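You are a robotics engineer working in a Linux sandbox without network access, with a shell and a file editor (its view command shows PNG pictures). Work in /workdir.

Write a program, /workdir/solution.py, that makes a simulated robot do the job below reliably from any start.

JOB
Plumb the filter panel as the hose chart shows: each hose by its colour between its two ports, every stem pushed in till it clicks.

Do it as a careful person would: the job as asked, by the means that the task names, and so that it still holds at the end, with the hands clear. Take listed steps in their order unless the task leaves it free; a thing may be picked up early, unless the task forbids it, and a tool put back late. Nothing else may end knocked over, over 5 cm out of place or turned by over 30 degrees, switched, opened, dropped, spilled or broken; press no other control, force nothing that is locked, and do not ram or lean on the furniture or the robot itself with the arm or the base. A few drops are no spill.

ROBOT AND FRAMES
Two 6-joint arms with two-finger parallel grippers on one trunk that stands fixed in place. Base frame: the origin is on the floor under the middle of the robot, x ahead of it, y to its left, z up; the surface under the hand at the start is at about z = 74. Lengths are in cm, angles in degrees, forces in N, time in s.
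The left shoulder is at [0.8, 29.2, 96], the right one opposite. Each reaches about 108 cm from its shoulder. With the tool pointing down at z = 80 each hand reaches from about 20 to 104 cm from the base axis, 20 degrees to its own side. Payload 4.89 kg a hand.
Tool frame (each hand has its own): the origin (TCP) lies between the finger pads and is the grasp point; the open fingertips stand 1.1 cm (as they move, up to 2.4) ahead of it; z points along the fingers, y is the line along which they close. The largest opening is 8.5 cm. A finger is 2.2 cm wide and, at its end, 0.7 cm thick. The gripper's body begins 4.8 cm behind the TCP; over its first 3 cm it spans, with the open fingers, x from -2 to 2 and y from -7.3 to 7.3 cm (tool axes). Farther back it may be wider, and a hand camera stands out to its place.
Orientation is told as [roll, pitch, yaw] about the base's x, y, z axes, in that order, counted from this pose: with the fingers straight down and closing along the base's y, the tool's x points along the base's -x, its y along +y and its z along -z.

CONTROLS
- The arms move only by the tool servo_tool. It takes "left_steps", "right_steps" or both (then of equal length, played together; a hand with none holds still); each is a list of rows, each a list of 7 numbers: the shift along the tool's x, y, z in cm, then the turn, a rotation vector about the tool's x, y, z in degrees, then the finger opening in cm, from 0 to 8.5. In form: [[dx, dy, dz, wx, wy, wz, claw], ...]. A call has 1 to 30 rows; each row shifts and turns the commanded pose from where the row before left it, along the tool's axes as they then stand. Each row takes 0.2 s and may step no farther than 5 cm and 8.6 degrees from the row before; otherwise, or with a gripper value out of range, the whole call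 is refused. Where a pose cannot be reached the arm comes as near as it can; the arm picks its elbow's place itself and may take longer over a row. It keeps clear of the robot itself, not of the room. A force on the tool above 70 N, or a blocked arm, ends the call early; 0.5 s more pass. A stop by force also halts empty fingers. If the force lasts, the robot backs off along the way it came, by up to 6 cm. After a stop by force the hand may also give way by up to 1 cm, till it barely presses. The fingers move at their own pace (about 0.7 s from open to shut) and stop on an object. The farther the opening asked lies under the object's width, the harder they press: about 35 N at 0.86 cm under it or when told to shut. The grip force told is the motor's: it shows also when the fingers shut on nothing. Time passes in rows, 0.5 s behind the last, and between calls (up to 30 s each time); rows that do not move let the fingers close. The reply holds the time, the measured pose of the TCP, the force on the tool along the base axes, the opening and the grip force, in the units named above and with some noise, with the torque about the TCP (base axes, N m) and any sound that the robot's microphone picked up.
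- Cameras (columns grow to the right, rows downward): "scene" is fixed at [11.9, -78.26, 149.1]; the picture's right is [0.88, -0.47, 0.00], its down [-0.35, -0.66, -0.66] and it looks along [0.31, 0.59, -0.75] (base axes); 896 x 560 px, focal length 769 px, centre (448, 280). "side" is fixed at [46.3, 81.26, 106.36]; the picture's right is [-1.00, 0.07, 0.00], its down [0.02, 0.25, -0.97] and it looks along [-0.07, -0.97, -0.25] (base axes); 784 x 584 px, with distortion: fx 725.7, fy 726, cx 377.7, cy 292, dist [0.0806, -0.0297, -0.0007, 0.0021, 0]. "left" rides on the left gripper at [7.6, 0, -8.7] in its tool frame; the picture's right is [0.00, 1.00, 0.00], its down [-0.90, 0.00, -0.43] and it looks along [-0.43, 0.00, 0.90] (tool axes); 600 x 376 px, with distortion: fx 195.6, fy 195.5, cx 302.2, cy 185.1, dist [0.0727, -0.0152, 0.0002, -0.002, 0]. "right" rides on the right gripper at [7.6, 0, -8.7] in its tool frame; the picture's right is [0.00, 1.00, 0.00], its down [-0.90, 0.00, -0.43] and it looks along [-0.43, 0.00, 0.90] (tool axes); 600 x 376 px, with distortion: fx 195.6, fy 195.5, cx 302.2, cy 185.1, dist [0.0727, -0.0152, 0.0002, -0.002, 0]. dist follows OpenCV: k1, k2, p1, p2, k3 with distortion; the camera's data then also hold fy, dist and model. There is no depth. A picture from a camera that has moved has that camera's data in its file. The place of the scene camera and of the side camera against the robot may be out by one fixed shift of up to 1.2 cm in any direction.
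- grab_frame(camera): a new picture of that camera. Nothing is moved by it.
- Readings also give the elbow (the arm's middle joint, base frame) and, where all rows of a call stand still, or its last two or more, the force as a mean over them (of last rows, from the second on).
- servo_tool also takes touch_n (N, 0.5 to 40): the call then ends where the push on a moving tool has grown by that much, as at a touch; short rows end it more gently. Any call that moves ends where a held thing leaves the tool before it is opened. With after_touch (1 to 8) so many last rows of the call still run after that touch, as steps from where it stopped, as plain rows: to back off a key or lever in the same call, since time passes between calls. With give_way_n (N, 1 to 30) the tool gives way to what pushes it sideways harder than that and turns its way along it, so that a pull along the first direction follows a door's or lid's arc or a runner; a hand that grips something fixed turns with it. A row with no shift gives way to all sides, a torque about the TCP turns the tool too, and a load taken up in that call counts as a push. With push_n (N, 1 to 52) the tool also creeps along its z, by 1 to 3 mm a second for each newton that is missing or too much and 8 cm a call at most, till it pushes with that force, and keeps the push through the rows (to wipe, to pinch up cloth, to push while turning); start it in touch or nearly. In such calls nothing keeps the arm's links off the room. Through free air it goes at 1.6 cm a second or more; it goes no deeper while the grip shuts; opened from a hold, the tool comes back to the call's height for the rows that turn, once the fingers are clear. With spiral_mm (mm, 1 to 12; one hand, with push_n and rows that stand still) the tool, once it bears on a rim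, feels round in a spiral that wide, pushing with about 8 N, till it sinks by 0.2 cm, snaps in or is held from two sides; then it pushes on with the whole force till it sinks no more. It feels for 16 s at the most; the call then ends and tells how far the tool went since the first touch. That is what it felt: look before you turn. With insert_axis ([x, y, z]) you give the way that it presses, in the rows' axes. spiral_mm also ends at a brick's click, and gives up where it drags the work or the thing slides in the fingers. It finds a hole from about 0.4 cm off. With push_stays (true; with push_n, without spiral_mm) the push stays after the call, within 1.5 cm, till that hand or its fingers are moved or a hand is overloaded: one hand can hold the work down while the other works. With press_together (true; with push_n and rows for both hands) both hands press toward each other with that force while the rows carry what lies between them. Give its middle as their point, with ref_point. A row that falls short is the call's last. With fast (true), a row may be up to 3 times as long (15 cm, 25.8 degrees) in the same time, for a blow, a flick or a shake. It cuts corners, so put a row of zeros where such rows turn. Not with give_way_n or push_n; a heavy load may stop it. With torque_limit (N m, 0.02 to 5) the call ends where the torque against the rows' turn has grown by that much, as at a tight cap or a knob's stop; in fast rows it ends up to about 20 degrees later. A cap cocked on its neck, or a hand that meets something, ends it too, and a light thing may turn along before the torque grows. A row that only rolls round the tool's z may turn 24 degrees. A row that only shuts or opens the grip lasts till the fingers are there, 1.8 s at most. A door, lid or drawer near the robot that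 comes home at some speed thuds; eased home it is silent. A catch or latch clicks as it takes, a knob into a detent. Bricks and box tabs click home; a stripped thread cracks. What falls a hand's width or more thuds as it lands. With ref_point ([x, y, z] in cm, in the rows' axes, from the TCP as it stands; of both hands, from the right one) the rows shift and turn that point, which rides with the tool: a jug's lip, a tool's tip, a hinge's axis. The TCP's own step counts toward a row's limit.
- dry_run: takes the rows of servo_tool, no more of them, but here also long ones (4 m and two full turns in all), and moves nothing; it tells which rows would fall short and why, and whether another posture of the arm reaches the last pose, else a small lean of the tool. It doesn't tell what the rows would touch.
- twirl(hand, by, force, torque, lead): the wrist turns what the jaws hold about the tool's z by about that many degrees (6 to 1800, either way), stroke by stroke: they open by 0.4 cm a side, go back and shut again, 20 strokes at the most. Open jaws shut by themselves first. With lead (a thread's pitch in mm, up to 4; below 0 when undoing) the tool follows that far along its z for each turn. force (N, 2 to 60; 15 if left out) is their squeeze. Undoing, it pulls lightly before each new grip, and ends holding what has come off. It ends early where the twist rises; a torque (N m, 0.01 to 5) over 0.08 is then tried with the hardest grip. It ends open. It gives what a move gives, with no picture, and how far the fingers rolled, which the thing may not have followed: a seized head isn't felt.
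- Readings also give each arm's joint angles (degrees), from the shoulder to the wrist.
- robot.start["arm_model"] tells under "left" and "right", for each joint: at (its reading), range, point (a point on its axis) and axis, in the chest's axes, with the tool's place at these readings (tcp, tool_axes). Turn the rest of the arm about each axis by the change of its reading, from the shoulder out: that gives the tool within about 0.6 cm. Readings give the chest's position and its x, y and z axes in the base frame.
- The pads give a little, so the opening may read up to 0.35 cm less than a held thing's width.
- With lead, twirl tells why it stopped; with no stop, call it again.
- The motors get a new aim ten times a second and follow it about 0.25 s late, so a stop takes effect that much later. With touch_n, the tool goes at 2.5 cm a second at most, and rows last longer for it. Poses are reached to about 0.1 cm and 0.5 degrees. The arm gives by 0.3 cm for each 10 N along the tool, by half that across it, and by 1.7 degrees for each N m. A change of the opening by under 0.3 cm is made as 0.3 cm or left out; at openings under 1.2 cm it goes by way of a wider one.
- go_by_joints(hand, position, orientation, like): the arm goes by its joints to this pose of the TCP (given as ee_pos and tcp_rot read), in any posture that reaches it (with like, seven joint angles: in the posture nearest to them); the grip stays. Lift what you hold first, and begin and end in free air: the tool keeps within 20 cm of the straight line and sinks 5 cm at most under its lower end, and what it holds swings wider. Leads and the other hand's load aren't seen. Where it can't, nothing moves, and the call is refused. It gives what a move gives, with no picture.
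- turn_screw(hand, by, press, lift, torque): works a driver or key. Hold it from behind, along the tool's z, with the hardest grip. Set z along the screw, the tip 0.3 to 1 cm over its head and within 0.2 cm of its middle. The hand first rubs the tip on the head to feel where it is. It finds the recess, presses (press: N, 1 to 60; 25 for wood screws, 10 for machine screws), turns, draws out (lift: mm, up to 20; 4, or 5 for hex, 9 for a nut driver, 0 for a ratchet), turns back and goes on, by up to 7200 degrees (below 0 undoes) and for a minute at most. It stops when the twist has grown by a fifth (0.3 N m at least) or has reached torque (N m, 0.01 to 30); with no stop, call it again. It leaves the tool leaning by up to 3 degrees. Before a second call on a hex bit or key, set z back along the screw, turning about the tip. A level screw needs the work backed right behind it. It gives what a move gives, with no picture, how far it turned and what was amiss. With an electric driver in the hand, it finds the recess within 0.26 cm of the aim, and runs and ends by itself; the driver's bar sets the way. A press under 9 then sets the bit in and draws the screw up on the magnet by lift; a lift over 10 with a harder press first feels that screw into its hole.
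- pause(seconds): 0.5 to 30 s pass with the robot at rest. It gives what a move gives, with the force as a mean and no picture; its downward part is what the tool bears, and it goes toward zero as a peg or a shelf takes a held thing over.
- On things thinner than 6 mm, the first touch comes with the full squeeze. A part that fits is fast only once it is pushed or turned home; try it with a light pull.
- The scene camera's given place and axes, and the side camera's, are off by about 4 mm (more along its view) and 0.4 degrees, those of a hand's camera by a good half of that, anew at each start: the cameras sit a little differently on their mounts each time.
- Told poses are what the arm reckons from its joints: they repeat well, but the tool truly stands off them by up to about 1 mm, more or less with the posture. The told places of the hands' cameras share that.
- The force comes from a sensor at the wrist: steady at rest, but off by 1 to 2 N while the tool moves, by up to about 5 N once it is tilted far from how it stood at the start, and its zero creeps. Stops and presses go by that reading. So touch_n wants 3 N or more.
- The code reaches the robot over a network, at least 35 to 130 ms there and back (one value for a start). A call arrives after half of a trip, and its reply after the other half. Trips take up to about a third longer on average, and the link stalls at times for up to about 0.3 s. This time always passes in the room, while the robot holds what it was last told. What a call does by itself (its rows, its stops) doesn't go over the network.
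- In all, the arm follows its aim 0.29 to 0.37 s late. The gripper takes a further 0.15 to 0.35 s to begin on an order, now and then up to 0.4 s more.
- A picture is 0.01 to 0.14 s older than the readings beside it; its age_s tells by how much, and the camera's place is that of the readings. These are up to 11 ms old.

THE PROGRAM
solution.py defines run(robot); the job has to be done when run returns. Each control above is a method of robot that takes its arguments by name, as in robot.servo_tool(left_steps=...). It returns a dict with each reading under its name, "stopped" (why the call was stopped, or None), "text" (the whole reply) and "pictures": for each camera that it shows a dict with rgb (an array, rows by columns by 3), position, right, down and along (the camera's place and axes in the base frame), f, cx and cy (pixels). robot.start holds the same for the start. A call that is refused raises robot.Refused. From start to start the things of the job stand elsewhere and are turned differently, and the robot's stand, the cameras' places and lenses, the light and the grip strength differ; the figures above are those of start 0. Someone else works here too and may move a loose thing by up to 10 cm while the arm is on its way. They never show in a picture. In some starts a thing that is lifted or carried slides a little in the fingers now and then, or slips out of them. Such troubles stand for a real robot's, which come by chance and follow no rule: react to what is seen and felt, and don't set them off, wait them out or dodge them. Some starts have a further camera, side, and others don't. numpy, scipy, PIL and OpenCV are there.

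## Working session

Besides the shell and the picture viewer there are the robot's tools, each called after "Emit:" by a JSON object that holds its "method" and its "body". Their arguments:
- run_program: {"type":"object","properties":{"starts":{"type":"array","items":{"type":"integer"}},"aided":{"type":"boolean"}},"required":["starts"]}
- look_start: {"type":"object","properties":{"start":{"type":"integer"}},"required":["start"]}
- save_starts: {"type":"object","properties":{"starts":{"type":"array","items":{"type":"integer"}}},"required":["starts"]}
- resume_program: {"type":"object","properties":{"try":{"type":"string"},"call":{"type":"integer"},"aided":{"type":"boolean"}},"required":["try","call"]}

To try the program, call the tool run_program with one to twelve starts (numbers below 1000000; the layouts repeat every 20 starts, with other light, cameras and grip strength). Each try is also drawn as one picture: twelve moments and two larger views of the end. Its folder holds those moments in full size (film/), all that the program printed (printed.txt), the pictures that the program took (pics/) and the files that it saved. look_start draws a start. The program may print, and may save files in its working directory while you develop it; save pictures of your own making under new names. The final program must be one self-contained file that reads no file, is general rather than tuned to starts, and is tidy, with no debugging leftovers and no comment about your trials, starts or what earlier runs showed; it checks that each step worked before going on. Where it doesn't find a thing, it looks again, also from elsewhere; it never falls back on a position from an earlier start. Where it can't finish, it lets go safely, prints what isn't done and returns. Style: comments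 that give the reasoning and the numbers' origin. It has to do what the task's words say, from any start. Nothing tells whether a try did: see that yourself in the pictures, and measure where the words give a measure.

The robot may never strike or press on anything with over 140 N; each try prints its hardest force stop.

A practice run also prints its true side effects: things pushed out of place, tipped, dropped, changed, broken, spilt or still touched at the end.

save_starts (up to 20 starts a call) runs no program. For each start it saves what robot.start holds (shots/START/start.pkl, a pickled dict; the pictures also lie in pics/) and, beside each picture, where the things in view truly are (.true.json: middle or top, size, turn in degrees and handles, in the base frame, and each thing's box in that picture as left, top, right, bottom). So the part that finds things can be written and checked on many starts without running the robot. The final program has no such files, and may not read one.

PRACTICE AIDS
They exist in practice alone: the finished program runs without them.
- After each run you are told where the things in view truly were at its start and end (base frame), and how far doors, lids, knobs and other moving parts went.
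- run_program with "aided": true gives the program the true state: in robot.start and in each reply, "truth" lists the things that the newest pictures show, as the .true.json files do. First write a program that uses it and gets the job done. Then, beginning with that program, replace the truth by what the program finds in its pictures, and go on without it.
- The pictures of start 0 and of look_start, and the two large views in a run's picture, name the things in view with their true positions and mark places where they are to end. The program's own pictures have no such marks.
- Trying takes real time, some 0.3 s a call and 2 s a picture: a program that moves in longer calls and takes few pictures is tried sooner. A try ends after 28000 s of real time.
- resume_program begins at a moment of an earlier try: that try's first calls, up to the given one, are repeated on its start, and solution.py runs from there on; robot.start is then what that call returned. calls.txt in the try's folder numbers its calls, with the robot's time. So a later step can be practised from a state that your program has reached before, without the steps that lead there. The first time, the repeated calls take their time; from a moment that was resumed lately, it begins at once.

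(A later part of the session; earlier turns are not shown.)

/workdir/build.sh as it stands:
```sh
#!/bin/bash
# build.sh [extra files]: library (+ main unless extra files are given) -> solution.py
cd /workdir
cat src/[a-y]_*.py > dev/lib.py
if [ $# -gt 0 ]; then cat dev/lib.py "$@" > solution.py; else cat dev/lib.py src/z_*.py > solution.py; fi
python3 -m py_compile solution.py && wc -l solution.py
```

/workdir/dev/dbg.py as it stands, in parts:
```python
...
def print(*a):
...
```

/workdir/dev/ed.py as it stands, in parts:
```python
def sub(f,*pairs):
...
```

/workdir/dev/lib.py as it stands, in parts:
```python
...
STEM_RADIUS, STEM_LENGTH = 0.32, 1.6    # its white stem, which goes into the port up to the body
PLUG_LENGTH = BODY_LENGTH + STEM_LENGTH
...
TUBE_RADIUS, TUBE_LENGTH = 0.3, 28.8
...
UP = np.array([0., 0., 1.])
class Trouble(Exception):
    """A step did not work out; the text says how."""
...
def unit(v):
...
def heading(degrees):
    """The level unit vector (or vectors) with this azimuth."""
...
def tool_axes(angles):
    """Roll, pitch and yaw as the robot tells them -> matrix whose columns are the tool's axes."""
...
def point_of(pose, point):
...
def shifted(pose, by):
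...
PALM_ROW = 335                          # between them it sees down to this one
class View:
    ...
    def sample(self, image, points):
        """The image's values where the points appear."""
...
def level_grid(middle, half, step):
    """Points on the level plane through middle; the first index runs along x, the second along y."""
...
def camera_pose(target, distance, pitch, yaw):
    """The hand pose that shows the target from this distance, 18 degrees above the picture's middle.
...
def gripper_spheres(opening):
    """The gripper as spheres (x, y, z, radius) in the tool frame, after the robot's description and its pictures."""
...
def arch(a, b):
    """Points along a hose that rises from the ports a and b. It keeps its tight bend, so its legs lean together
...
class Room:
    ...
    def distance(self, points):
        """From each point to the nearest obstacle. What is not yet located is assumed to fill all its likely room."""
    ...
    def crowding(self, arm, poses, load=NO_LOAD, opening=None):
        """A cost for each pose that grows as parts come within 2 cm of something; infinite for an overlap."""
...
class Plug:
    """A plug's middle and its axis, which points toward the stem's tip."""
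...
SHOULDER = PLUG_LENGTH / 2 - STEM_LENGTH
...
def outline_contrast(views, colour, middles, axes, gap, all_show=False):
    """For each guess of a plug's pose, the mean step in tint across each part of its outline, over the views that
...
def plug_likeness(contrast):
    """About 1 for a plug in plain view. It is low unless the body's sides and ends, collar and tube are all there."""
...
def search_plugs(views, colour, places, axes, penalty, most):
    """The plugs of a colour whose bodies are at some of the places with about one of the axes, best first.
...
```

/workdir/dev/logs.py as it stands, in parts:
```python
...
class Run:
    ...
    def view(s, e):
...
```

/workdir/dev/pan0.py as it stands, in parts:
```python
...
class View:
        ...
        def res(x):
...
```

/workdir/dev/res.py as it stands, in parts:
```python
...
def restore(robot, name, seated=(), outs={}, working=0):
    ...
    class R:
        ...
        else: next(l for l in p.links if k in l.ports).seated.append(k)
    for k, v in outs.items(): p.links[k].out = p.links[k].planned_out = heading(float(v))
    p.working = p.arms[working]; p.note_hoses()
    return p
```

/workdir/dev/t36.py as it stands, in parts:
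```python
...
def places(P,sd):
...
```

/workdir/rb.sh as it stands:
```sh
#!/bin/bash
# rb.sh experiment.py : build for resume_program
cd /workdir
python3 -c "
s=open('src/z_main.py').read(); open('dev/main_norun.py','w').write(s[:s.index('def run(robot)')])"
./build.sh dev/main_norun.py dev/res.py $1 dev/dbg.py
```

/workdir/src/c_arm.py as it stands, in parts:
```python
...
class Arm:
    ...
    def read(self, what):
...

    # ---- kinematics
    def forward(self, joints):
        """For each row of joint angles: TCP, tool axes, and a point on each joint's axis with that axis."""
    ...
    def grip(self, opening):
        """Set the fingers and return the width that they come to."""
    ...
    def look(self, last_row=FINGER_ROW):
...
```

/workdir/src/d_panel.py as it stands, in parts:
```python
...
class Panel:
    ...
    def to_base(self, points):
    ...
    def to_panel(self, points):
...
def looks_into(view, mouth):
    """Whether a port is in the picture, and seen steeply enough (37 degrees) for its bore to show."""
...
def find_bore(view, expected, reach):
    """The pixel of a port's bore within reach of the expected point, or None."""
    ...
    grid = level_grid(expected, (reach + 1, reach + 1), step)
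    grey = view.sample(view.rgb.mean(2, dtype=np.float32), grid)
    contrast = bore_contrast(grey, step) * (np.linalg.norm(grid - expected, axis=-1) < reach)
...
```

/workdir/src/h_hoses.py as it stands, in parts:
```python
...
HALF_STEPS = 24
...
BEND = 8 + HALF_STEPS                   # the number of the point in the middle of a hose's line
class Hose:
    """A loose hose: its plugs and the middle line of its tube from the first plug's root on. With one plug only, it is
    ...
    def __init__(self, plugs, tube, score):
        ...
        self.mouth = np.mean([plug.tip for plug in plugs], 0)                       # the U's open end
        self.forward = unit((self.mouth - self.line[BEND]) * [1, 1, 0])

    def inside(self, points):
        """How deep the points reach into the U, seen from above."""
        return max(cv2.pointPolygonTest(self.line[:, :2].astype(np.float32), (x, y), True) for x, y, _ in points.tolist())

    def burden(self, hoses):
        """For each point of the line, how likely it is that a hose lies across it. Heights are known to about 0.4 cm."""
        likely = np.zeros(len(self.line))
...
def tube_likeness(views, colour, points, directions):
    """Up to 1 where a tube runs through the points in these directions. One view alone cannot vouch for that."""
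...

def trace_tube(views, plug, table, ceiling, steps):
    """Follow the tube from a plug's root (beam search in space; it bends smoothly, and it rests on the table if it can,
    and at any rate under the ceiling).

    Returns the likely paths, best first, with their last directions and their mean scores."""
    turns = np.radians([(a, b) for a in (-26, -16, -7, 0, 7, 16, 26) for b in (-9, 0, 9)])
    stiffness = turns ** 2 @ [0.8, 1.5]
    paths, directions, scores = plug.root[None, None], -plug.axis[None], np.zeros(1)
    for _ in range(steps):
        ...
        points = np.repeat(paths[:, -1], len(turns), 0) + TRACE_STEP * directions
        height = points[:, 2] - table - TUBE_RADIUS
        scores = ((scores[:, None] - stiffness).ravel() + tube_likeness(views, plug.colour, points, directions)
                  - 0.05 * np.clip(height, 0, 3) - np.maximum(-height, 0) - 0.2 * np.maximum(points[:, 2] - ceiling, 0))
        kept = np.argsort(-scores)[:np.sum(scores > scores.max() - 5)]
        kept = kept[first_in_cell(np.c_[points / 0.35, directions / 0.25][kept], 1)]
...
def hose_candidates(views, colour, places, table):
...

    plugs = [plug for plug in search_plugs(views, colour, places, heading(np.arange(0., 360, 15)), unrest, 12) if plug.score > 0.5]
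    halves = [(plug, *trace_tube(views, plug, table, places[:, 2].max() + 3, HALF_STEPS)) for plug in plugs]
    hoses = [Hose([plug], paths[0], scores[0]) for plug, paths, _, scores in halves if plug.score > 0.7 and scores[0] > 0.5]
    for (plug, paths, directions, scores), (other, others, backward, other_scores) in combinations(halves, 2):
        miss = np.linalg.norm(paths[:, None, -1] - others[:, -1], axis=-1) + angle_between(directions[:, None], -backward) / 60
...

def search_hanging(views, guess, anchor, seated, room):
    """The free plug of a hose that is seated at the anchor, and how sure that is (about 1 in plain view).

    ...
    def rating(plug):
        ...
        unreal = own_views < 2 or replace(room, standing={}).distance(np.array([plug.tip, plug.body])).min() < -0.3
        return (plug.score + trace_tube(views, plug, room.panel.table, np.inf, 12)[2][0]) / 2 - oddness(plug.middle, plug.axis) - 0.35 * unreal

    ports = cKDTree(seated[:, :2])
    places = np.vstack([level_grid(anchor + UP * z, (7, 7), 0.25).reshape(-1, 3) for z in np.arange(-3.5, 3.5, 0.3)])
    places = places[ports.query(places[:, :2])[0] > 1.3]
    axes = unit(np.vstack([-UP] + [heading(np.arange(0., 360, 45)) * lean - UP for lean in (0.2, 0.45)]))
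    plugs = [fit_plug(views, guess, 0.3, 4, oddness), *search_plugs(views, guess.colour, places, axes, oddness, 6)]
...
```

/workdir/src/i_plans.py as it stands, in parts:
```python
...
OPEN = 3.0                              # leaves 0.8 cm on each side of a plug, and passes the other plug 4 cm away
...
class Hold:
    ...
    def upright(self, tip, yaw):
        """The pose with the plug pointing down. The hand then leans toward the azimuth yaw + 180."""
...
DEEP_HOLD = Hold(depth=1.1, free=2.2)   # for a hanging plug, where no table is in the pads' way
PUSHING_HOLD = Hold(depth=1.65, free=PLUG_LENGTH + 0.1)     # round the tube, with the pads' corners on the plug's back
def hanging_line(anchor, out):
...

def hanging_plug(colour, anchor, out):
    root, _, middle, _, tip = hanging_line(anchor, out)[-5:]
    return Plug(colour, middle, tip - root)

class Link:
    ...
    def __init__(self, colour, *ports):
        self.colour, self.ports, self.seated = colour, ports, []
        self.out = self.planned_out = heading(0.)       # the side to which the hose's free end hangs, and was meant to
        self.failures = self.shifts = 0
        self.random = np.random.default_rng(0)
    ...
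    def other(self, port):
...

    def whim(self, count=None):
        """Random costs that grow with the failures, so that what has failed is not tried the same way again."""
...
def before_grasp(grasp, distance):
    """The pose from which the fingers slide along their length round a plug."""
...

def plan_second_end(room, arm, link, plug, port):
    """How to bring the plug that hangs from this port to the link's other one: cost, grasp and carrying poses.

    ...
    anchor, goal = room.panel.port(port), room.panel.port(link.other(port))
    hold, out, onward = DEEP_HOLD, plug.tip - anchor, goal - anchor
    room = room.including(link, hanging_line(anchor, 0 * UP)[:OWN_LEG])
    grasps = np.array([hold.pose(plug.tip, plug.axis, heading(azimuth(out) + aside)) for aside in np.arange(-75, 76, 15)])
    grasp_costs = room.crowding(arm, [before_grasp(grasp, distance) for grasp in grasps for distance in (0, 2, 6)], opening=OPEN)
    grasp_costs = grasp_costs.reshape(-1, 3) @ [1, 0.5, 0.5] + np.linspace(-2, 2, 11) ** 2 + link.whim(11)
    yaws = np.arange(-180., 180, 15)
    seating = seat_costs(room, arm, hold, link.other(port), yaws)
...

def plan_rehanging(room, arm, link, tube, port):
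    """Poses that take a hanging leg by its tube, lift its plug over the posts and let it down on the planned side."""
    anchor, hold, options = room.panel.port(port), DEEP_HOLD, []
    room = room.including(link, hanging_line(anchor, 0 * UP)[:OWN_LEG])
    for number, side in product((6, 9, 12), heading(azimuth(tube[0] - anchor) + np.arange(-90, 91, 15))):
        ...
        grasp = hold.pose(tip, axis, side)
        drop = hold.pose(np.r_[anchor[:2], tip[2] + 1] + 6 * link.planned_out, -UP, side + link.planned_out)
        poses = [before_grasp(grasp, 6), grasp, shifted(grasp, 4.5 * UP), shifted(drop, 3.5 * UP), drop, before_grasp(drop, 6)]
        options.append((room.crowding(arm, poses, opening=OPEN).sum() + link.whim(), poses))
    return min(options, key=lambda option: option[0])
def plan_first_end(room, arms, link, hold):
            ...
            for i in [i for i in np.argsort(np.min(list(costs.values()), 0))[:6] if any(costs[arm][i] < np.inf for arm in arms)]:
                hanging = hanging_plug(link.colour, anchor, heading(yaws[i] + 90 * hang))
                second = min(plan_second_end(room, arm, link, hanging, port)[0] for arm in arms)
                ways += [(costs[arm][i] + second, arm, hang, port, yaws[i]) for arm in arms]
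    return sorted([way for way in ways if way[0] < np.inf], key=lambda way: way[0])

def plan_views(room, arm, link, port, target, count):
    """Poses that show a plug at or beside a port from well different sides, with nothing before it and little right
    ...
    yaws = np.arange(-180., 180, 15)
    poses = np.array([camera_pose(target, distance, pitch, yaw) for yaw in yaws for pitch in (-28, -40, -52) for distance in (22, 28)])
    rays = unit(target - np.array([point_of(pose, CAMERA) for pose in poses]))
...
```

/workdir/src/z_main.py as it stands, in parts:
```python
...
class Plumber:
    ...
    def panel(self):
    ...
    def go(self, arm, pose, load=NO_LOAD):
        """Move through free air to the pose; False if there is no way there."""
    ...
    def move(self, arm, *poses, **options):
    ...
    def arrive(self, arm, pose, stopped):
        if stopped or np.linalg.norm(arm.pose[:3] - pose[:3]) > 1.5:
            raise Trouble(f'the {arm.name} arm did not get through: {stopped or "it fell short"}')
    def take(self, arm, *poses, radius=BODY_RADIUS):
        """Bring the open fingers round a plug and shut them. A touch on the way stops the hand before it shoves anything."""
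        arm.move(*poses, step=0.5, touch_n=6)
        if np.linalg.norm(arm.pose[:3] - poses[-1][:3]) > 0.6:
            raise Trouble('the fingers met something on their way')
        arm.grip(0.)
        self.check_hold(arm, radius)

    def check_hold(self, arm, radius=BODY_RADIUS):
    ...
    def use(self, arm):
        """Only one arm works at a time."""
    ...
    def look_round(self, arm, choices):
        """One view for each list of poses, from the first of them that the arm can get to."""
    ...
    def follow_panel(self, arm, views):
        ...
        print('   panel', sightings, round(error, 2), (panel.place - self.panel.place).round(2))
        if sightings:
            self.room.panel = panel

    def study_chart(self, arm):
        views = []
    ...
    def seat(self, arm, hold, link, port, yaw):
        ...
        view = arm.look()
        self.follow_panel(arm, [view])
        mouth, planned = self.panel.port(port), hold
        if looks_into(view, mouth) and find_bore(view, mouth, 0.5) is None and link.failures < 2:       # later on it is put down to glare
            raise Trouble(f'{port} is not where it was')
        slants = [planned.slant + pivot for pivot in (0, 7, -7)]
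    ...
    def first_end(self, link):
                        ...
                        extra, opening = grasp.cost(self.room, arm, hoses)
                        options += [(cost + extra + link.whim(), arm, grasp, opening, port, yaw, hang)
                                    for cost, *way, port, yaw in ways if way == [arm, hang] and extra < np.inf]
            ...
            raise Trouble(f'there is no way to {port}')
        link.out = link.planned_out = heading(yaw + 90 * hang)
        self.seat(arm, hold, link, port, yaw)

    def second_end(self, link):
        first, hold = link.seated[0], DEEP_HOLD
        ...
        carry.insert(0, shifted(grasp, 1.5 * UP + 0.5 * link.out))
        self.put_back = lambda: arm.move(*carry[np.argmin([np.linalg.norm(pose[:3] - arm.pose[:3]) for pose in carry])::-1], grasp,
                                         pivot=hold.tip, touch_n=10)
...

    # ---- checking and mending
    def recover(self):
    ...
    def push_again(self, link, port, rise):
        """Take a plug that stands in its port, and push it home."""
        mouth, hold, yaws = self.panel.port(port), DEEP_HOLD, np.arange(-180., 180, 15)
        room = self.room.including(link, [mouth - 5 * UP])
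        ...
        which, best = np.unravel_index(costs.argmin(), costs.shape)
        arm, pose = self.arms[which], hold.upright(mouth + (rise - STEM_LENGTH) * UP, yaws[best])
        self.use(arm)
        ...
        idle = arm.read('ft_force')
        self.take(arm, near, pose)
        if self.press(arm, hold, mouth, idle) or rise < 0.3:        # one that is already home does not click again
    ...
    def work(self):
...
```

```bash
cd /workdir && python3 - <<'E'
import sys; sys.path.insert(0,'dev')
from ed import sub
sub('src/d_panel.py',
 ("grey = view.sample(view.rgb.mean(2, dtype=np.float32), grid)","grey = view.sample(view.rgb[..., 0].astype(np.float32), grid)       # all port tops, the red one too, are light in red"))
sub('src/h_hoses.py',
("""        self.forward = unit((self.mouth - self.line[BEND]) * [1, 1, 0])
""","""        self.forward = unit((self.mouth - self.line[BEND]) * [1, 1, 0])

    def overhang(self, plug):
        \"\"\"How far the bend would lie on the wrong side of this plug, were the hose stood on it. Some hoses are set askew;
        the weight of such a bend draws the free leg across the held one.\"\"\"
        aside = np.cross(plug.axis, UP)
        return max(-(self.line[BEND] - plug.root) @ aside * np.sign((self.mouth - plug.tip) @ aside), 0)
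"""),
('''def trace_tube(views, plug, table, ceiling, steps):
    """Follow the tube from a plug's root (beam search in space; it bends smoothly, and it rests on the table if it can,
    and at any rate under the ceiling).

    Returns the likely paths, best first, with their last directions and their mean scores."""
    turns = np.radians([(a, b) for a in (-26, -16, -7, 0, 7, 16, 26) for b in (-9, 0, 9)])
    stiffness = turns ** 2 @ [0.8, 1.5]
''','''def trace_tube(views, plug, steps, aloft=None):
    """Follow the tube from a plug's root, by beam search in space. It bends smoothly; a lying one bends mostly sideways,
    and aloft gives its penalty for each height.

    Returns the likely paths, best first, with their last directions and their mean scores."""
    bends = (-26, -16, -7, 0, 7, 16, 26)
    turns = np.radians([turn for turn in product(bends, (-9, 0, 9) if aloft else bends) if np.hypot(*turn) < 28])
    stiffness = turns ** 2 @ [0.8, 1.5 if aloft else 0.8]
'''),
("""        height = points[:, 2] - table - TUBE_RADIUS
        scores = ((scores[:, None] - stiffness).ravel() + tube_likeness(views, plug.colour, points, directions)
                  - 0.05 * np.clip(height, 0, 3) - np.maximum(-height, 0) - 0.2 * np.maximum(points[:, 2] - ceiling, 0))
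""","""        scores = ((scores[:, None] - stiffness).ravel() + tube_likeness(views, plug.colour, points, directions)
                  - (aloft(points[:, 2]) if aloft else 0))
"""),
("""    plugs = [plug for plug in search_plugs(views, colour, places, heading(np.arange(0., 360, 15)), unrest, 12) if plug.score > 0.5]
    halves = [(plug, *trace_tube(views, plug, table, places[:, 2].max() + 3, HALF_STEPS)) for plug in plugs]
    hoses = [Hose([plug], paths[0], scores[0]) for plug, paths, _, scores in halves if plug.score > 0.7 and scores[0] > 0.5]
""","""    def aloft(z):                       # a tube rests on the table if it can, and is never much above the places
        height = z - table - TUBE_RADIUS
        return 0.05 * np.clip(height, 0, 3) + np.maximum(-height, 0) + 0.2 * np.maximum(z - ceiling, 0)

    ceiling = places[:, 2].max() + 3
    plugs = [plug for plug in search_plugs(views, colour, places, heading(np.arange(0., 360, 15)), unrest, 12) if plug.score > 0.5]
    halves = [(plug, *trace_tube(views, plug, HALF_STEPS, aloft)) for plug in plugs]
    hoses = [Hose([plug], paths[0], scores[0]) for plug, paths, _, scores in halves
             if plug.score > 0.7 and scores[0] > max(1.22 - plug.score, 0.38)]
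"""),
("def search_hanging(views, guess, anchor, seated, room):\n    \"\"\"The free plug of a hose that is seated at the anchor, and how sure",
 '''def tube_end(views, plug, seated):
    """The plug that the tube from this one leads to. seated are the mouths of the ports that have a plug."""
    paths, directions, scores = trace_tube(views, plug, 2 * HALF_STEPS)
    middles = paths[:, -1] + directions * PLUG_LENGTH / 2
    scores += 0.3 * plug_likeness(outline_contrast(views, plug.colour, middles, directions, 0.32))
    best = np.argmax(scores - (cKDTree(seated).query(middles)[0] < 1.5))
    return Plug(plug.colour, middles[best], directions[best])


def search_hanging(views, guess, seated, room):
    """The free plug of a hose that has one end seated, and how sure'''),
("trace_tube(views, plug, room.panel.table, np.inf, 12)[2][0]","trace_tube(views, plug, 12)[2][0]"),
("level_grid(anchor + UP * z, (7, 7), 0.25).reshape(-1, 3) for z in np.arange(-3.5, 3.5, 0.3)","level_grid(guess.body + UP * z, (6, 6), 0.25).reshape(-1, 3) for z in np.arange(-3.3, 3.4, 0.3)"),
("    axes = unit(np.vstack([-UP] + [heading(np.arange(0., 360, 45)) * lean - UP for lean in (0.2, 0.45)]))","    axes = unit(np.vstack([guess.axis] + [heading(np.arange(0., 360, 45)) * lean + guess.axis for lean in (0.2, 0.45)]))"),
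)
sub('src/i_plans.py',
("""        self.out = self.planned_out = heading(0.)       # the side to which the hose's free end hangs, and was meant to
""","""        self.out = heading(0.)          # the side to which the hose's free end is meant to hang
        self.seen = None                # the line of the hose in the panel frame, if that end hangs otherwise
"""),
("""    def whim(""","""    def line(self, panel):
        \"\"\"Points along the hose as it stands on the panel.\"\"\"
        mouths = [panel.port(port) for port in self.seated]
        if len(mouths) == 2:
            return arch(*mouths)
        return hanging_line(mouths[0], self.out) if self.seen is None else panel.to_base(self.seen)

    def whim("""),
("def plan_second_end(room, arm, link, plug, port):\n    \"\"\"How to bring the plug that hangs from this port to",
 '''def brushing(poses, line):
    """For each pose, a cost that grows as the open gripper comes within 1 cm of a hose's line, and then pushes it away."""
    spheres = gripper_spheres(OPEN)
    gaps = cKDTree(line).query([point_of(pose, spheres[:, :3]) for pose in poses])[0] - spheres[:, 3]
    return 15 * np.maximum(1 - gaps.min(1), 0) ** 2


def plan_second_end(room, arm, link, plug, port, line):
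    """How to bring the plug that hangs from this port, on a hose with this line, to'''),
("""for aside in np.arange(-75, 76, 15)])
    grasp_costs = room.crowding(arm, [before_grasp(grasp, distance) for grasp in grasps for distance in (0, 2, 6)], opening=OPEN)
    grasp_costs = grasp_costs.reshape(-1, 3) @ [1, 0.5, 0.5] + np.linspace(-2, 2, 11) ** 2 + link.whim(11)
""","""for aside in asides])
    poses = [before_grasp(grasp, distance) for grasp in grasps for distance in (0, 2, 6)]
    grasp_costs = room.crowding(arm, poses, opening=OPEN) + brushing(poses, line[np.linalg.norm(line - plug.body, axis=1) > 4])
    grasp_costs = grasp_costs.reshape(-1, 3) @ [1, 0.5, 0.5] + (asides / 37) ** 2 + link.whim(len(asides))
"""),
("    hold, out, onward = DEEP_HOLD, plug.tip - anchor, goal - anchor\n","    hold, out, onward, asides = DEEP_HOLD, plug.tip - anchor, goal - anchor, np.arange(-105, 106, 15)\n"),
("""def plan_rehanging(room, arm, link, tube, port):
    \"\"\"Poses that take a hanging leg by its tube, lift its plug over the posts and let it down on the planned side.\"\"\"
    anchor, hold, options = room.panel.port(port), DEEP_HOLD, []
""","""def plan_rehanging(room, arm, link):
    \"\"\"Poses that take a hanging leg by its tube, lift its plug over the posts and let it down on the planned side.\"\"\"
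    anchor, tube, hold, options = room.panel.port(link.seated[0]), link.line(room.panel)[::-1], DEEP_HOLD, []
"""),
("6 * link.planned_out, -UP, side + link.planned_out)","6 * link.out, -UP, side + link.out)"),
("""        options.append((room.crowding(arm, poses, opening=OPEN).sum() + link.whim(), poses))""",
"""        cost = room.crowding(arm, poses, opening=OPEN).sum() + brushing(poses[:2], tube[np.linalg.norm(tube - tube[number], axis=1) > 3]).sum()
        options.append((cost + link.whim(), poses))"""),
("""                hanging = hanging_plug(link.colour, anchor, heading(yaws[i] + 90 * hang))
                second = min(plan_second_end(room, arm, link, hanging, port)[0] for arm in arms)
""","""                line = hanging_line(anchor, heading(yaws[i] + 90 * hang))
                second = min(plan_second_end(room, arm, link, hanging_plug(link.colour, line), port, line)[0] for arm in arms)
"""),
("""def hanging_plug(colour, anchor, out):
    root, _, middle, _, tip = hanging_line(anchor, out)[-5:]
""","""def hanging_plug(colour, line):
    root, _, middle, _, tip = line[-5:]
"""),
("def plan_views(room, arm, link, port, target, count):","def plan_views(room, arm, link, port, target, count, distance=22):"),
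("[camera_pose(target, distance, pitch, yaw) for yaw in yaws for pitch in (-28, -40, -52) for distance in (22, 28)]","[camera_pose(target, distance + more, pitch, yaw) for yaw in yaws for pitch in (-28, -40, -52) for more in (0, 6)]"),
)
s=open('src/z_main.py').read()
a=s.index("    def second_end(self, link):"); b=s.index("    # ---- checking and mending")
s=s[:a]+'''    def find_hanging(self, arm, link):
        """The free plug of a hose with one end seated, and the views of it. If it does not hang where it should, the
        hose is looked at as a whole and followed from its seated end."""
        port = link.seated[0]
        anchor, seated = self.panel.port(port), self.taken_mouths()
        guess, views = hanging_plug(link.colour, hanging_line(anchor, link.out)), []
        for pose in plan_views(self.room, arm, link, port, guess.root, 4):
            views += self.look_round(arm, [[pose]])
            if len(views) >= 2:
                plug, rating = search_hanging(views, guess, seated, self.room)
                print(' hanging', arm.name, len(views), round(rating, 2), plug.middle.round(2))
                if rating > 0.55 - 0.05 * len(views) and np.linalg.norm(plug.middle - guess.middle) < 1.5:
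                    link.seen = None
                    return plug, views
        whole = self.look_round(arm, [[pose] for pose in plan_views(self.room, arm, link, port, anchor + 6 * UP + 3 * link.out, 4, 29)])
        own = Plug(link.colour, anchor + SHOULDER * UP, -UP)
        guess = tube_end(whole + views, own, seated)
        print(' traced', len(whole), guess.middle.round(1), guess.axis.round(2))
        views += whole + self.look_round(arm, [[pose] for pose in plan_views(self.room, arm, link, port, guess.root, 2)])
        plug, rating = search_hanging(views, guess, seated, self.room)
        print(' strayed', len(views), round(rating, 2), plug.middle.round(2))
        if rating < 0.15:
            raise Trouble('the hanging plug is not to be seen')
        first, second = (trace_tube(views, end, HALF_STEPS)[0][0] for end in (own, plug))
        link.seen = self.panel.to_panel(np.vstack([own.body, first, second[::-1]]))
        return plug, views

    def second_end(self, link):
        first, hold = link.seated[0], DEEP_HOLD
        line = hanging_line(self.panel.port(first), link.out)
        arm = min(self.arms, key=lambda arm: 4 * (arm is not self.working)
                  + plan_second_end(self.room, arm, link, hanging_plug(link.colour, line), first, line)[0])
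        self.use(arm)
        arm.grip(OPEN)
        plug, views = self.find_hanging(arm, link)
        self.note_hoses()
        self.follow_panel(arm, views)
        cost, grasp, carry = plan_second_end(self.room, arm, link, plug, first, link.line(self.panel))
        print(' second', round(min(cost, 999)), cost < np.inf and (grasp[3:].round(), carry[-1][5]))
        if cost == np.inf:
            return self.rehang(link)
        if not self.go(arm, before_grasp(grasp, 6)):
            raise Trouble('there is no way to the hanging plug')
        plug = search_hanging(views + [arm.look(PALM_ROW)], plug, self.taken_mouths(), self.room)[0]
        print(' final', plug.middle.round(2), plug.axis.round(2))
        grasp = hold.pose(plug.tip, plug.axis, tool_axes(grasp[3:]) @ hold.side)
        self.take(arm, before_grasp(grasp, 4), grasp)
        carry.insert(0, shifted(grasp, 1.5 * UP + 0.5 * unit((plug.middle - line[0]) * [1, 1, 0])))
        self.put_back = lambda: arm.move(*carry[np.argmin([np.linalg.norm(pose[:3] - arm.pose[:3]) for pose in carry])::-1], grasp,
                                         pivot=hold.tip, touch_n=10)
        self.move(arm, *carry, pivot=hold.tip, step=2.5)
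        self.seat(arm, hold, link, link.other(first), carry[-1][5])

    def rehang(self, link):
        """Bring a hanging plug out of a gap that is too narrow for the fingers. Higher up, at its tube, there is room."""
        link.failures += 1
        plans = {arm: plan_rehanging(self.room, arm, link) for arm in self.arms}
        arm = min(plans, key=lambda arm: plans[arm][0])
        cost, (start, grasp, *carry, end) = plans[arm]
        print(' rehang', arm.name, round(cost, 1), grasp.round(1), carry[-1].round(1))
        self.use(arm)
        arm.grip(OPEN)
        if cost == np.inf or not self.go(arm, start):
            raise Trouble('the hanging plug cannot be reached')
        self.take(arm, grasp, radius=TUBE_RADIUS)
        self.move(arm, *carry, step=1.2, touch_n=8)         # a harder pull could draw the seated plug out
        link.seen = None
        arm.grip(OPEN)
        self.move(arm, end)

    def taken_mouths(self):
        return np.array([self.panel.port(port) for link in self.links for port in link.seated])

    def note_hoses(self):
        """Tell the room how the hoses stand on the panel."""
        self.room.standing = {link: self.panel.to_panel(link.line(self.panel)) for link in self.links if link.seated}

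'''+s[b:]
open('src/z_main.py','w').write(s)
sub('src/z_main.py',
("""A touch on the way stops the hand before it shoves anything.\"\"\"
        arm.move(*poses, step=0.5, touch_n=6)
        if np.linalg.norm(arm.pose[:3] - poses[-1][:3]) > 0.6:
            raise Trouble('the fingers met something on their way')
""","""A touch on the way stops the hand before it shoves
        anything; near the end it is likely to be the next plug, which a little more force wedges aside.\"\"\"
        if arm.move(*poses, step=0.5, touch_n=6) and 0.2 < arm.distance(poses[-1]) < 1.2:
            arm.move(shifted(poses[-1], 0.3 * unit(poses[-1][:3] - arm.pose[:3])), poses[-1], step=0.2, touch_n=10)
        if arm.distance(poses[-1]) > 0.4:
            raise Trouble('the fingers met something on their way')
"""),
("if stopped or np.linalg.norm(arm.pose[:3] - pose[:3]) > 1.5:","if stopped or arm.distance(pose) > 1.5:"),
("np.argmin([np.linalg.norm(pose[:3] - arm.pose[:3]) for pose in carry])","np.argmin([arm.distance(pose) for pose in carry])"),
("link.out = link.planned_out = heading(yaw + 90 * hang)","link.out, link.seen = heading(yaw + 90 * hang), None"),
("options += [(cost + extra + link.whim(), arm,","options += [(cost + extra + 10 * hose.overhang(plug) + link.whim(), arm,"),
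("""        self.follow_panel(arm, [view])
        mouth, planned = self.panel.port(port), hold
        if looks_into(view, mouth) and find_bore(view, mouth, 0.5) is None and link.failures < 2:       # later on it is put down to glare
""","""        sightings = self.follow_panel(arm, [view])
        mouth, planned = self.panel.port(port), hold
        if not sightings and looks_into(view, mouth) and link.failures < 2:     # later on it is put down to glare
"""),
("""        if sightings:
            self.room.panel = panel
""","""        if sightings:
            self.room.panel = panel
        return sightings
"""),
("mouth, hold, yaws = self.panel.port(port), DEEP_HOLD,","mouth, hold, yaws = self.panel.port(port), PUSHING_HOLD,"),
("hold.upright(mouth + (rise - STEM_LENGTH) * UP, yaws[best])","hold.upright(mouth + (rise + 0.3 - STEM_LENGTH) * UP, yaws[best])"),
("self.take(arm, near, pose)","self.take(arm, near, pose, radius=TUBE_RADIUS)"),
)
sub('src/c_arm.py',
("    # ---- kinematics\n","    def distance(self, pose):\n        return np.linalg.norm(self.pose[:3] - pose[:3])\n\n    # ---- kinematics\n"))
sub('dev/res.py',("p.links[k].out = p.links[k].planned_out = ","p.links[k].out = "))
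E
cat > dev/x2.py <<'E'
def run(robot):
    p = restore(robot, '042_start27', [0,1,2,'MEMBRANE IN'], {3: -45}, 0)
    p.links = p.links[:4]; p.work()
E
./rb.sh dev/x2.py
```

```text
1831 solution.py
```

Emit:
{"method": "resume_program", "body": {"try": "042_start27", "call": 268, "aided": true}}

```text
start 27: the program ran to its end; ended at 516 s after 66 calls; force stops 0; side effects: none; picture: runs/043_start27/film.png
truly, at the start (base frame, cm): red hose middle [48.7, 50.1, 74.4]; red hose plug middle [51.0, 41.3, 74.7], turned 38.0 degrees; red hose plug middle [54.6, 43.1, 74.7], turned 175.0 degrees; yellow hose middle [55.8, 38.3, 74.4]; yellow hose plug middle [51.1, 30.3, 74.7], turned 7.0 degrees; yellow hose plug middle [55.0, 30.7, 74.7], turned -175.0 degrees; yellow hose middle [67.5, 50.0, 74.4]; yellow hose plug middle [65.7, 41.1, 74.7], turned 7.0 degrees; yellow hose plug middle [69.7, 41.2, 74.7], turned 176.0 degrees; yellow hose middle [77.4, 49.8, 74.4]; yellow hose plug middle [78.3, 40.7, 74.7], turned 24.0 degrees; yellow hose plug middle [82.1, 42.0, 74.7], turned -167.0 degrees; blue hose middle [54.7, -20.4, 74.4]; blue hose plug middle [52.5, -11.5, 74.7], turned 20.0 degrees; blue hose plug middle [56.5, -11.4, 74.7], turned 152.0 degrees; blue hose middle [62.2, -25.1, 74.4]
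truly, at the end (base frame, cm): red hose middle [69.4, 26.4, 90.2]; red hose plug middle [63.9, 29.3, 81.7], turned -61.0 degrees; red hose plug middle [75.0, 23.3, 81.7], turned -83.0 degrees; yellow hose middle [68.0, 6.6, 89.0]; yellow hose plug middle [74.9, 5.3, 81.7], turned -139.0 degrees; yellow hose plug middle [63.8, 11.3, 81.7], turned 153.0 degrees; yellow hose middle [70.3, 14.9, 89.3]; yellow hose plug middle [75.0, 11.3, 81.7], turned -25.0 degrees; yellow hose plug middle [63.9, 17.3, 81.7], turned -132.0 degrees; yellow hose middle [70.5, 21.0, 89.4]; yellow hose plug middle [75.0, 17.3, 81.7], turned -3.0 degrees; yellow hose plug middle [63.9, 23.3, 81.7], turned -131.0 degrees; blue hose middle [54.7, -20.4, 74.4]; blue hose plug middle [52.5, -11.5, 74.7], turned 20.0 degrees; blue hose plug middle [56.5, -11.4, 74.7], turned 152.0 degrees; blue hose middle [62.2, -25.1, 74.4]
real 107
```

```bash
cd /workdir && cat runs/043_start27/lines.txt | cut -c1-170
```

```text
[1]  ## yellow hose PUMP OUT - MEMBRANE IN True 414
[10]    cands [(0.32, 0.39, [-1.0, -1.0, 0.1]), (0.49, 0.7, [2.9, -1.4, -3.0]), (-0.02, 0.52, [-3.1, -0.4, 3.4]), (-0.01, 0.46, [-3.2, 2.0, 2.6])]
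[10]  hanging right 2 0.49 [80.06  1.83 76.88]
[13]    cands [(0.2, 0.19, [-1.0, -0.9, 0.1]), (0.48, 0.7, [3.0, -1.4, -3.0]), (-0.19, 0.33, [-2.6, 6.9, 2.3]), (0.32, 0.32, [2.6, -1.2, 0.9])]
[13]  hanging right 3 0.48 [80.12  1.87 76.84]
[16]    cands [(0.28, 0.15, [0.6, -0.4, -0.0]), (0.45, 0.66, [3.0, -1.4, -3.0])]
[16]  hanging right 4 0.45 [80.1   1.86 76.84]
[28]  traced 4 [79.9  1.7 77. ] [ 0.09 -0.08 -0.99]
[34]    cands [(0.61, 0.56, [0.2, 0.1, -0.1]), (0.61, 0.56, [0.2, 0.1, -0.1])]
[34]  strayed 10 0.61 [80.08  1.84 76.92]
[34]    panel 27 0.37 [ 0.02 -0.    0.   -0.04]
[34]  second 33 (array([ -6., -35.,  60.]), np.float64(-15.000000000000014))
[37]    cands [(0.62, 0.58, [0.0, 0.0, -0.0]), (0.62, 0.58, [0.0, 0.0, -0.0])]
[37]  final [80.08  1.86 76.88] [ 0.1 -0.  -1. ]
[43]    panel 2 0.04 [-0.05  0.   -0.    0.14]
[45]    rim [ 0.26 33.  ] [0. 0. 2.]
[46]     tap 0.0 0.0 -0.05
[47]     tap -0.19 0.0 -0.27
[48]    feel [-0.15  0.06 -1.11] ): it sank and bears again, or i
[49]     lean [ 0.02 -0.01 -1.12] [-4. -1. 10.] 1.41
[50]     lean [ 0.1  -0.03 -1.19] [-4. -2. 17.] 1.41
[51]     lean [ 0.11 -0.06 -1.65] [-2. -1. 15.] 1.41
[52]    push [ 0.11 -0.06 -1.64] snap
[54]  ## None False 506
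[57]    found 0.58 [69.43 11.34 81.23  0.38]
[66]    panel 20 0.21 [ 0.04 -0.03  0.   -0.03]
[66]    review FEED True -0.1508441607095392
[66]    review SEDIMENT IN True -0.0073311116597665205
[66]    review SEDIMENT OUT True -0.11666192573385104
[66]    review CARBON IN True -0.12947823666938518
[66]    review CARBON OUT True -0.27155114241196543
[66]    review PUMP IN True -0.06997292057025106
[66]    review PUMP OUT True -0.09688816795889466
[66]    review MEMBRANE IN True -0.0019560211094784563
```

```bash
cd /workdir && cat dev/x2.py && ./rb.sh dev/x2.py && sed -n 325,341p runs/042_start27/calls.txt | tr '\n' ';'; grep -n "##" runs/036_start7/lines.txt | head; ls runs | tail -3; head -3 runs/038_start7/calls.txt; wc -l runs/038_start7/calls.txt; head -5 runs/038_start7/lines.txt
```

```text
def run(robot):
    p = restore(robot, '042_start27', [0,1,2,'MEMBRANE IN'], {3: -45}, 0)
    p.links = p.links[:4]; p.work()
1831 solution.py
325 502.3 s grab_frame;326 503.7 s servo_tool;327 505.0 s servo_tool;328 505.1 s dry_run;329 510.8 s servo_tool;330 510.9 s grab_frame;331 511.5 s dry_run;332 514.2 s servo_tool;333 514.2 s grab_frame;334 514.3 s dry_run;335 516.6 s servo_tool;336 516.7 s grab_frame;337 516.8 s dry_run;338 518.9 s servo_tool;339 518.9 s grab_frame;340 520.8 s servo_tool;341 520.9 s dry_run;2:[28]  ## red hose FEED - SEDIMENT IN True 36
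14:[68]  ## red hose FEED - SEDIMENT IN True 90
29:[94]  ## yellow hose SEDIMENT OUT - CARBON IN True 137
41:[134]  ## yellow hose SEDIMENT OUT - CARBON IN True 189
52:[153]  ## yellow hose SEDIMENT OUT - CARBON IN False 222
59:[168]  ## yellow hose SEDIMENT OUT - CARBON IN True 236
68:[185]  ## yellow hose SEDIMENT OUT - CARBON IN False 269
75:[200]  ## yellow hose SEDIMENT OUT - CARBON IN True 287
80:[209]  ## yellow hose SEDIMENT OUT - CARBON IN False 298
87:[224]  ## yellow hose SEDIMENT OUT - CARBON IN True 313
042_start37
042_start39
043_start27
1 0.1 s dry_run
2 2.1 s servo_tool
3 2.2 s dry_run
233 runs/038_start7/calls.txt
[1]  ## yellow hose SEDIMENT OUT - CARBON IN True 190
[8]    cands [(0.19, 0.19, [0.5, -0.1, 0.3]), (-0.04, 0.51, [2.5, 0.6, -0.1]), (-0.27, 0.4, [0.5, -2.2, 2.7]), (-0.28, 0.38, [1.9, -3.5, 2.8])]
[8]  hanging left 2 0.19 [62.19 25.21 80.11]
[12]    cands [(0.16, 0.11, [0.5, -0.1, 0.3]), (-0.14, 0.38, [2.5, 0.7, -0.2])]
[12]  hanging left 3 0.16 [62.18 25.24 80.12]
```

Emit:
{"method": "resume_program", "body": {"try": "042_start27", "call": 339, "aided": true}}

```text
start 27: the program ran to its end; ended at 803 s after 207 calls; force stops 0; side effects: none; picture: runs/044_start27/film.png
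truly, at the start (base frame, cm): red hose middle [48.7, 50.1, 74.4]; red hose plug middle [51.0, 41.3, 74.7], turned 38.0 degrees; red hose plug middle [54.6, 43.1, 74.7], turned 175.0 degrees; yellow hose middle [55.8, 38.3, 74.4]; yellow hose plug middle [51.1, 30.3, 74.7], turned 7.0 degrees; yellow hose plug middle [55.0, 30.7, 74.7], turned -175.0 degrees; yellow hose middle [67.5, 50.0, 74.4]; yellow hose plug middle [65.7, 41.1, 74.7], turned 7.0 degrees; yellow hose plug middle [69.7, 41.2, 74.7], turned 176.0 degrees; yellow hose middle [77.4, 49.8, 74.4]; yellow hose plug middle [78.3, 40.7, 74.7], turned 24.0 degrees; yellow hose plug middle [82.1, 42.0, 74.7], turned -167.0 degrees; blue hose middle [54.7, -20.4, 74.4]; blue hose plug middle [52.5, -11.5, 74.7], turned 20.0 degrees; blue hose plug middle [56.5, -11.4, 74.7], turned 152.0 degrees; blue hose middle [62.2, -25.1, 74.4]
truly, at the end (base frame, cm): red hose middle [69.4, 26.4, 90.2]; red hose plug middle [63.9, 29.3, 81.7], turned -61.0 degrees; red hose plug middle [75.0, 23.3, 81.7], turned -83.0 degrees; yellow hose middle [79.1, 3.0, 83.0]; yellow hose plug middle [75.0, 5.3, 81.7], turned -132.0 degrees; yellow hose plug middle [77.7, 10.4, 77.0], turned -160.0 degrees; yellow hose middle [70.3, 14.9, 89.3]; yellow hose plug middle [75.0, 11.3, 81.7], turned -25.0 degrees; yellow hose plug middle [63.9, 17.3, 81.7], turned -132.0 degrees; yellow hose middle [70.5, 21.0, 89.4]; yellow hose plug middle [75.0, 17.3, 81.7], turned -3.0 degrees; yellow hose plug middle [63.9, 23.3, 81.7], turned -131.0 degrees; blue hose middle [54.7, -20.4, 74.4]; blue hose plug middle [52.5, -11.5, 74.7], turned 20.0 degrees; blue hose plug middle [56.5, -11.4, 74.7], turned 152.0 degrees; blue hose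 middle [62.2, -25.1, 74.4]
real 214
```

```bash
cd /workdir && grep -v "lean\|review" runs/044_start27/lines.txt | cut -c1-170; cat > dev/x2.py <<'E'
def run(robot):
    p = restore(robot, '036_start7', [0, 'SEDIMENT OUT'], {1: 134}, 0)
    p.links = p.links[:2]; p.work()
E
./rb.sh dev/x2.py
```

```text
[1]  ## yellow hose PUMP OUT - MEMBRANE IN True 520
[8]    cands [(0.26, 0.16, [0.3, 0.1, -0.1]), (0.06, 0.48, [0.3, 2.3, 0.2]), (-0.08, 0.45, [-2.0, 0.9, 2.5]), (-0.06, 0.44, [-2.3, 4.2, 0.7])]
[8]  hanging right 2 0.36 [78.78  6.52 80.75]
[11]    cands [(0.22, 0.15, [0.3, 0.1, -0.1]), (-0.09, 0.37, [-2.8, 1.1, 2.4])]
[11]  hanging right 3 0.22 [77.46  3.34 79.78]
[14]    cands [(0.17, 0.13, [0.3, 0.1, -0.0]), (0.22, 0.38, [0.9, 6.3, -1.9])]
[14]  hanging right 4 0.22 [78.09  9.54 77.93]
[26]  traced 4 [77.3 10.7 77. ] [-0.23  0.64 -0.73]
[32]    cands [(0.42, 0.19, [0.3, -0.2, 0.0]), (0.33, 0.3, [0.5, -1.1, 1.2])]
[32]  strayed 10 0.42 [77.52 10.5  77.08]
[32]    panel 34 0.38 [ 0.   -0.01  0.    0.03]
[32]  second 999 False
[32]  rehang left inf [  79.9    4.9   81.1  -83.   -32.7 -139.6] [ 80.2   0.3  85.6   0.  -33.  139.1]
[35] yellow hose PUMP OUT - MEMBRANE IN: the hanging plug cannot be reached
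[37]  ## yellow hose PUMP OUT - MEMBRANE IN False 570
[40]    found 0.74 [69.36 11.33 81.23  0.19]
[52]    panel 24 0.26 [-0.09 -0.07 -0.   -0.03]
[52]  ## yellow hose PUMP OUT - MEMBRANE IN True 586
[61]    cands [(0.2, 0.05, [0.3, -0.1, -0.1]), (-0.03, 0.51, [-1.0, 4.9, -1.0]), (-0.03, 0.47, [-0.9, 2.3, 0.9]), (-0.0, 0.47, [0.9, 2.5, -0.3])]
[61]  hanging right 2 0.2 [77.32  3.08 79.78]
[64]    cands [(0.15, -0.01, [0.2, -0.1, -0.0]), (0.27, 0.4, [1.2, 2.5, -0.5]), (-0.18, 0.38, [-1.4, 0.5, 2.8]), (0.15, 0.36, [-2.8, 5.7, 4.0])]
[64]  hanging right 3 0.27 [78.27  5.64 79.37]
[67]    cands [(0.12, -0.03, [0.1, -0.2, -0.0])]
[67]  hanging right 4 0.12 [77.2   3.   79.85]
[79]  traced 4 [77.7 10.7 77.1] [-0.12  0.67 -0.74]
[85]    cands [(0.44, 0.24, [-0.0, -0.1, 0.1])]
[85]  strayed 10 0.44 [77.66 10.55 77.15]
[85]    panel 29 0.46 [0.08 0.07 0.   0.06]
[85]  second 999 False
[85]  rehang left inf [  80.     5.    81.2  -82.7  -33.5 -138.9] [ 80.2   0.3  85.6   0.  -33.  139.6]
[88] yellow hose PUMP OUT - MEMBRANE IN: the hanging plug cannot be reached
[90]  ## yellow hose PUMP OUT - MEMBRANE IN False 644
[93]    found 0.73 [69.37 11.3  81.23  0.23]
[105]    panel 24 0.27 [-0.08 -0.08 -0.   -0.06]
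[105]  ## yellow hose PUMP OUT - MEMBRANE IN True 660
[114]    cands [(0.19, 0.04, [0.2, -0.0, -0.1]), (-0.02, 0.52, [-1.0, 5.0, -1.0]), (0.0, 0.48, [1.0, 2.5, -0.3]), (-0.04, 0.45, [-0.9, 2.3, 0.9])]
[114]  hanging right 2 0.19 [77.29  3.09 79.78]
[117]    cands [(0.16, -0.01, [0.2, -0.1, -0.1]), (0.27, 0.4, [1.2, 2.5, -0.5]), (-0.19, 0.38, [-1.4, 0.5, 2.7]), (0.16, 0.37, [-2.8, 5.7, 3.9])]
[117]  hanging right 3 0.27 [78.23  5.66 79.38]
[120]    cands [(0.12, -0.01, [0.1, -0.1, -0.0]), (0.25, 0.34, [1.2, 4.7, -0.9]), (0.15, 0.3, [1.3, 2.6, -0.6])]
[120]  hanging right 4 0.25 [78.22  7.85 78.99]
[132]  traced 4 [77.9 10.7 76.7] [ 0.01  0.61 -0.8 ]
[138]    cands [(0.44, 0.26, [-0.2, -0.1, 0.3])]
[138]  strayed 10 0.44 [77.76 10.54 76.95]
[138]    panel 30 0.42 [0.08 0.09 0.   0.  ]
[138]  second 999 False
[138]  rehang left inf [  80.1    5.1   81.   -84.9  -29.5 -135.7] [ 80.2   0.3  85.6   0.  -33.  139.8]
[141] yellow hose PUMP OUT - MEMBRANE IN: the hanging plug cannot be reached
[143]  ## yellow hose PUMP OUT - MEMBRANE IN False 718
[146]    found 0.74 [69.39 11.29 81.23  0.22]
[158]    panel 24 0.19 [-0.09 -0.08 -0.    0.01]
[158]  ## yellow hose PUMP OUT - MEMBRANE IN True 735
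[165]    cands [(0.28, 0.14, [0.3, 0.1, 0.1]), (0.36, 0.64, [-1.7, -5.2, -0.9]), (-0.1, 0.38, [-0.8, 5.3, -0.1]), (0.28, 0.32, [0.5, 4.4, -0.6])]
[165]  hanging left 2 0.36 [75.36 -2.05 78.97]
[168]    cands [(0.2, 0.12, [0.4, 0.2, -0.1]), (0.17, 0.34, [-0.8, 5.4, -0.1])]
[168]  hanging left 3 0.2 [77.4   3.34 79.83]
[171]    cands [(0.19, 0.09, [0.3, 0.2, -0.0])]
[171]  hanging left 4 0.19 [77.36  3.32 79.87]
[183]  traced 4 [77.9 10.5 77. ] [ 0.02  0.64 -0.77]
[189]    cands [(0.52, 0.33, [-0.1, 0.0, 0.1]), (0.53, 0.33, [-0.1, -0.0, 0.1]), (0.11, 0.31, [0.5, 2.4, 2.8])]
[189]  strayed 10 0.53 [77.8  10.47 77.05]
[189]    panel 31 0.43 [ 0.03  0.03  0.   -0.07]
[189]  second 999 False
[189]  rehang left inf [  80.3    5.2   80.8  -90.1  -23.9 -125.7] [ 80.1   0.2  85.9   0.  -33.  139.6]
[190] yellow hose PUMP OUT - MEMBRANE IN: the hanging plug cannot be reached
[192]  ## None False 789
[195]    found 0.73 [69.41 11.33 81.23  0.13]
[207]    panel 24 0.2 [-0.03 -0.02 -0.    0.08]
1831 solution.py
```

Emit:
{"method": "resume_program", "body": {"try": "036_start7", "call": 134, "aided": true}}

```text
start 7: the program ran to its end; ended at 490 s after 208 calls; force stops 0; side effects: none; picture: runs/045_start7/film.png
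truly, at the start (base frame, cm): red hose middle [48.7, 50.1, 74.4]; red hose plug middle [51.0, 41.3, 74.7], turned 38.0 degrees; red hose plug middle [54.6, 43.1, 74.7], turned 175.0 degrees; yellow hose middle [55.8, 38.3, 74.4]; yellow hose plug middle [51.1, 30.3, 74.7], turned 7.0 degrees; yellow hose plug middle [55.0, 30.7, 74.7], turned -175.0 degrees; yellow hose middle [67.5, 50.0, 74.4]; yellow hose plug middle [65.7, 41.1, 74.7], turned 7.0 degrees; yellow hose plug middle [69.7, 41.2, 74.7], turned 176.0 degrees; yellow hose middle [77.4, 49.8, 74.4]; yellow hose plug middle [78.3, 40.7, 74.7], turned 24.0 degrees; yellow hose plug middle [82.1, 42.0, 74.7], turned -167.0 degrees; blue hose middle [54.7, -20.4, 74.4]; blue hose plug middle [52.5, -11.5, 74.7], turned 20.0 degrees; blue hose plug middle [56.5, -11.4, 74.7], turned 152.0 degrees; blue hose middle [62.2, -25.1, 74.4]
truly, at the end (base frame, cm): red hose middle [69.6, 26.4, 90.3]; red hose plug middle [63.9, 29.3, 81.7], turned -104.0 degrees; red hose plug middle [75.0, 23.3, 81.7], turned -127.0 degrees; yellow hose middle [65.7, 22.4, 88.4]; yellow hose plug middle [64.3, 25.8, 79.7], turned -140.0 degrees; yellow hose plug middle [63.8, 23.3, 81.7], turned -138.0 degrees; yellow hose middle [67.5, 50.0, 74.4]; yellow hose plug middle [65.7, 41.1, 74.7], turned 7.0 degrees; yellow hose plug middle [69.7, 41.2, 74.7], turned 176.0 degrees; yellow hose middle [77.4, 49.8, 74.4]; yellow hose plug middle [78.3, 40.7, 74.7], turned 24.0 degrees; yellow hose plug middle [82.1, 42.0, 74.7], turned -167.0 degrees; blue hose middle [54.7, -20.4, 74.4]; blue hose plug middle [52.5, -11.5, 74.7], turned 20.0 degrees; blue hose plug middle [56.5, -11.4, 74.7], turned 152.0 degrees; blue hose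 middle [62.2, -25.1, 74.4]
real 209
```

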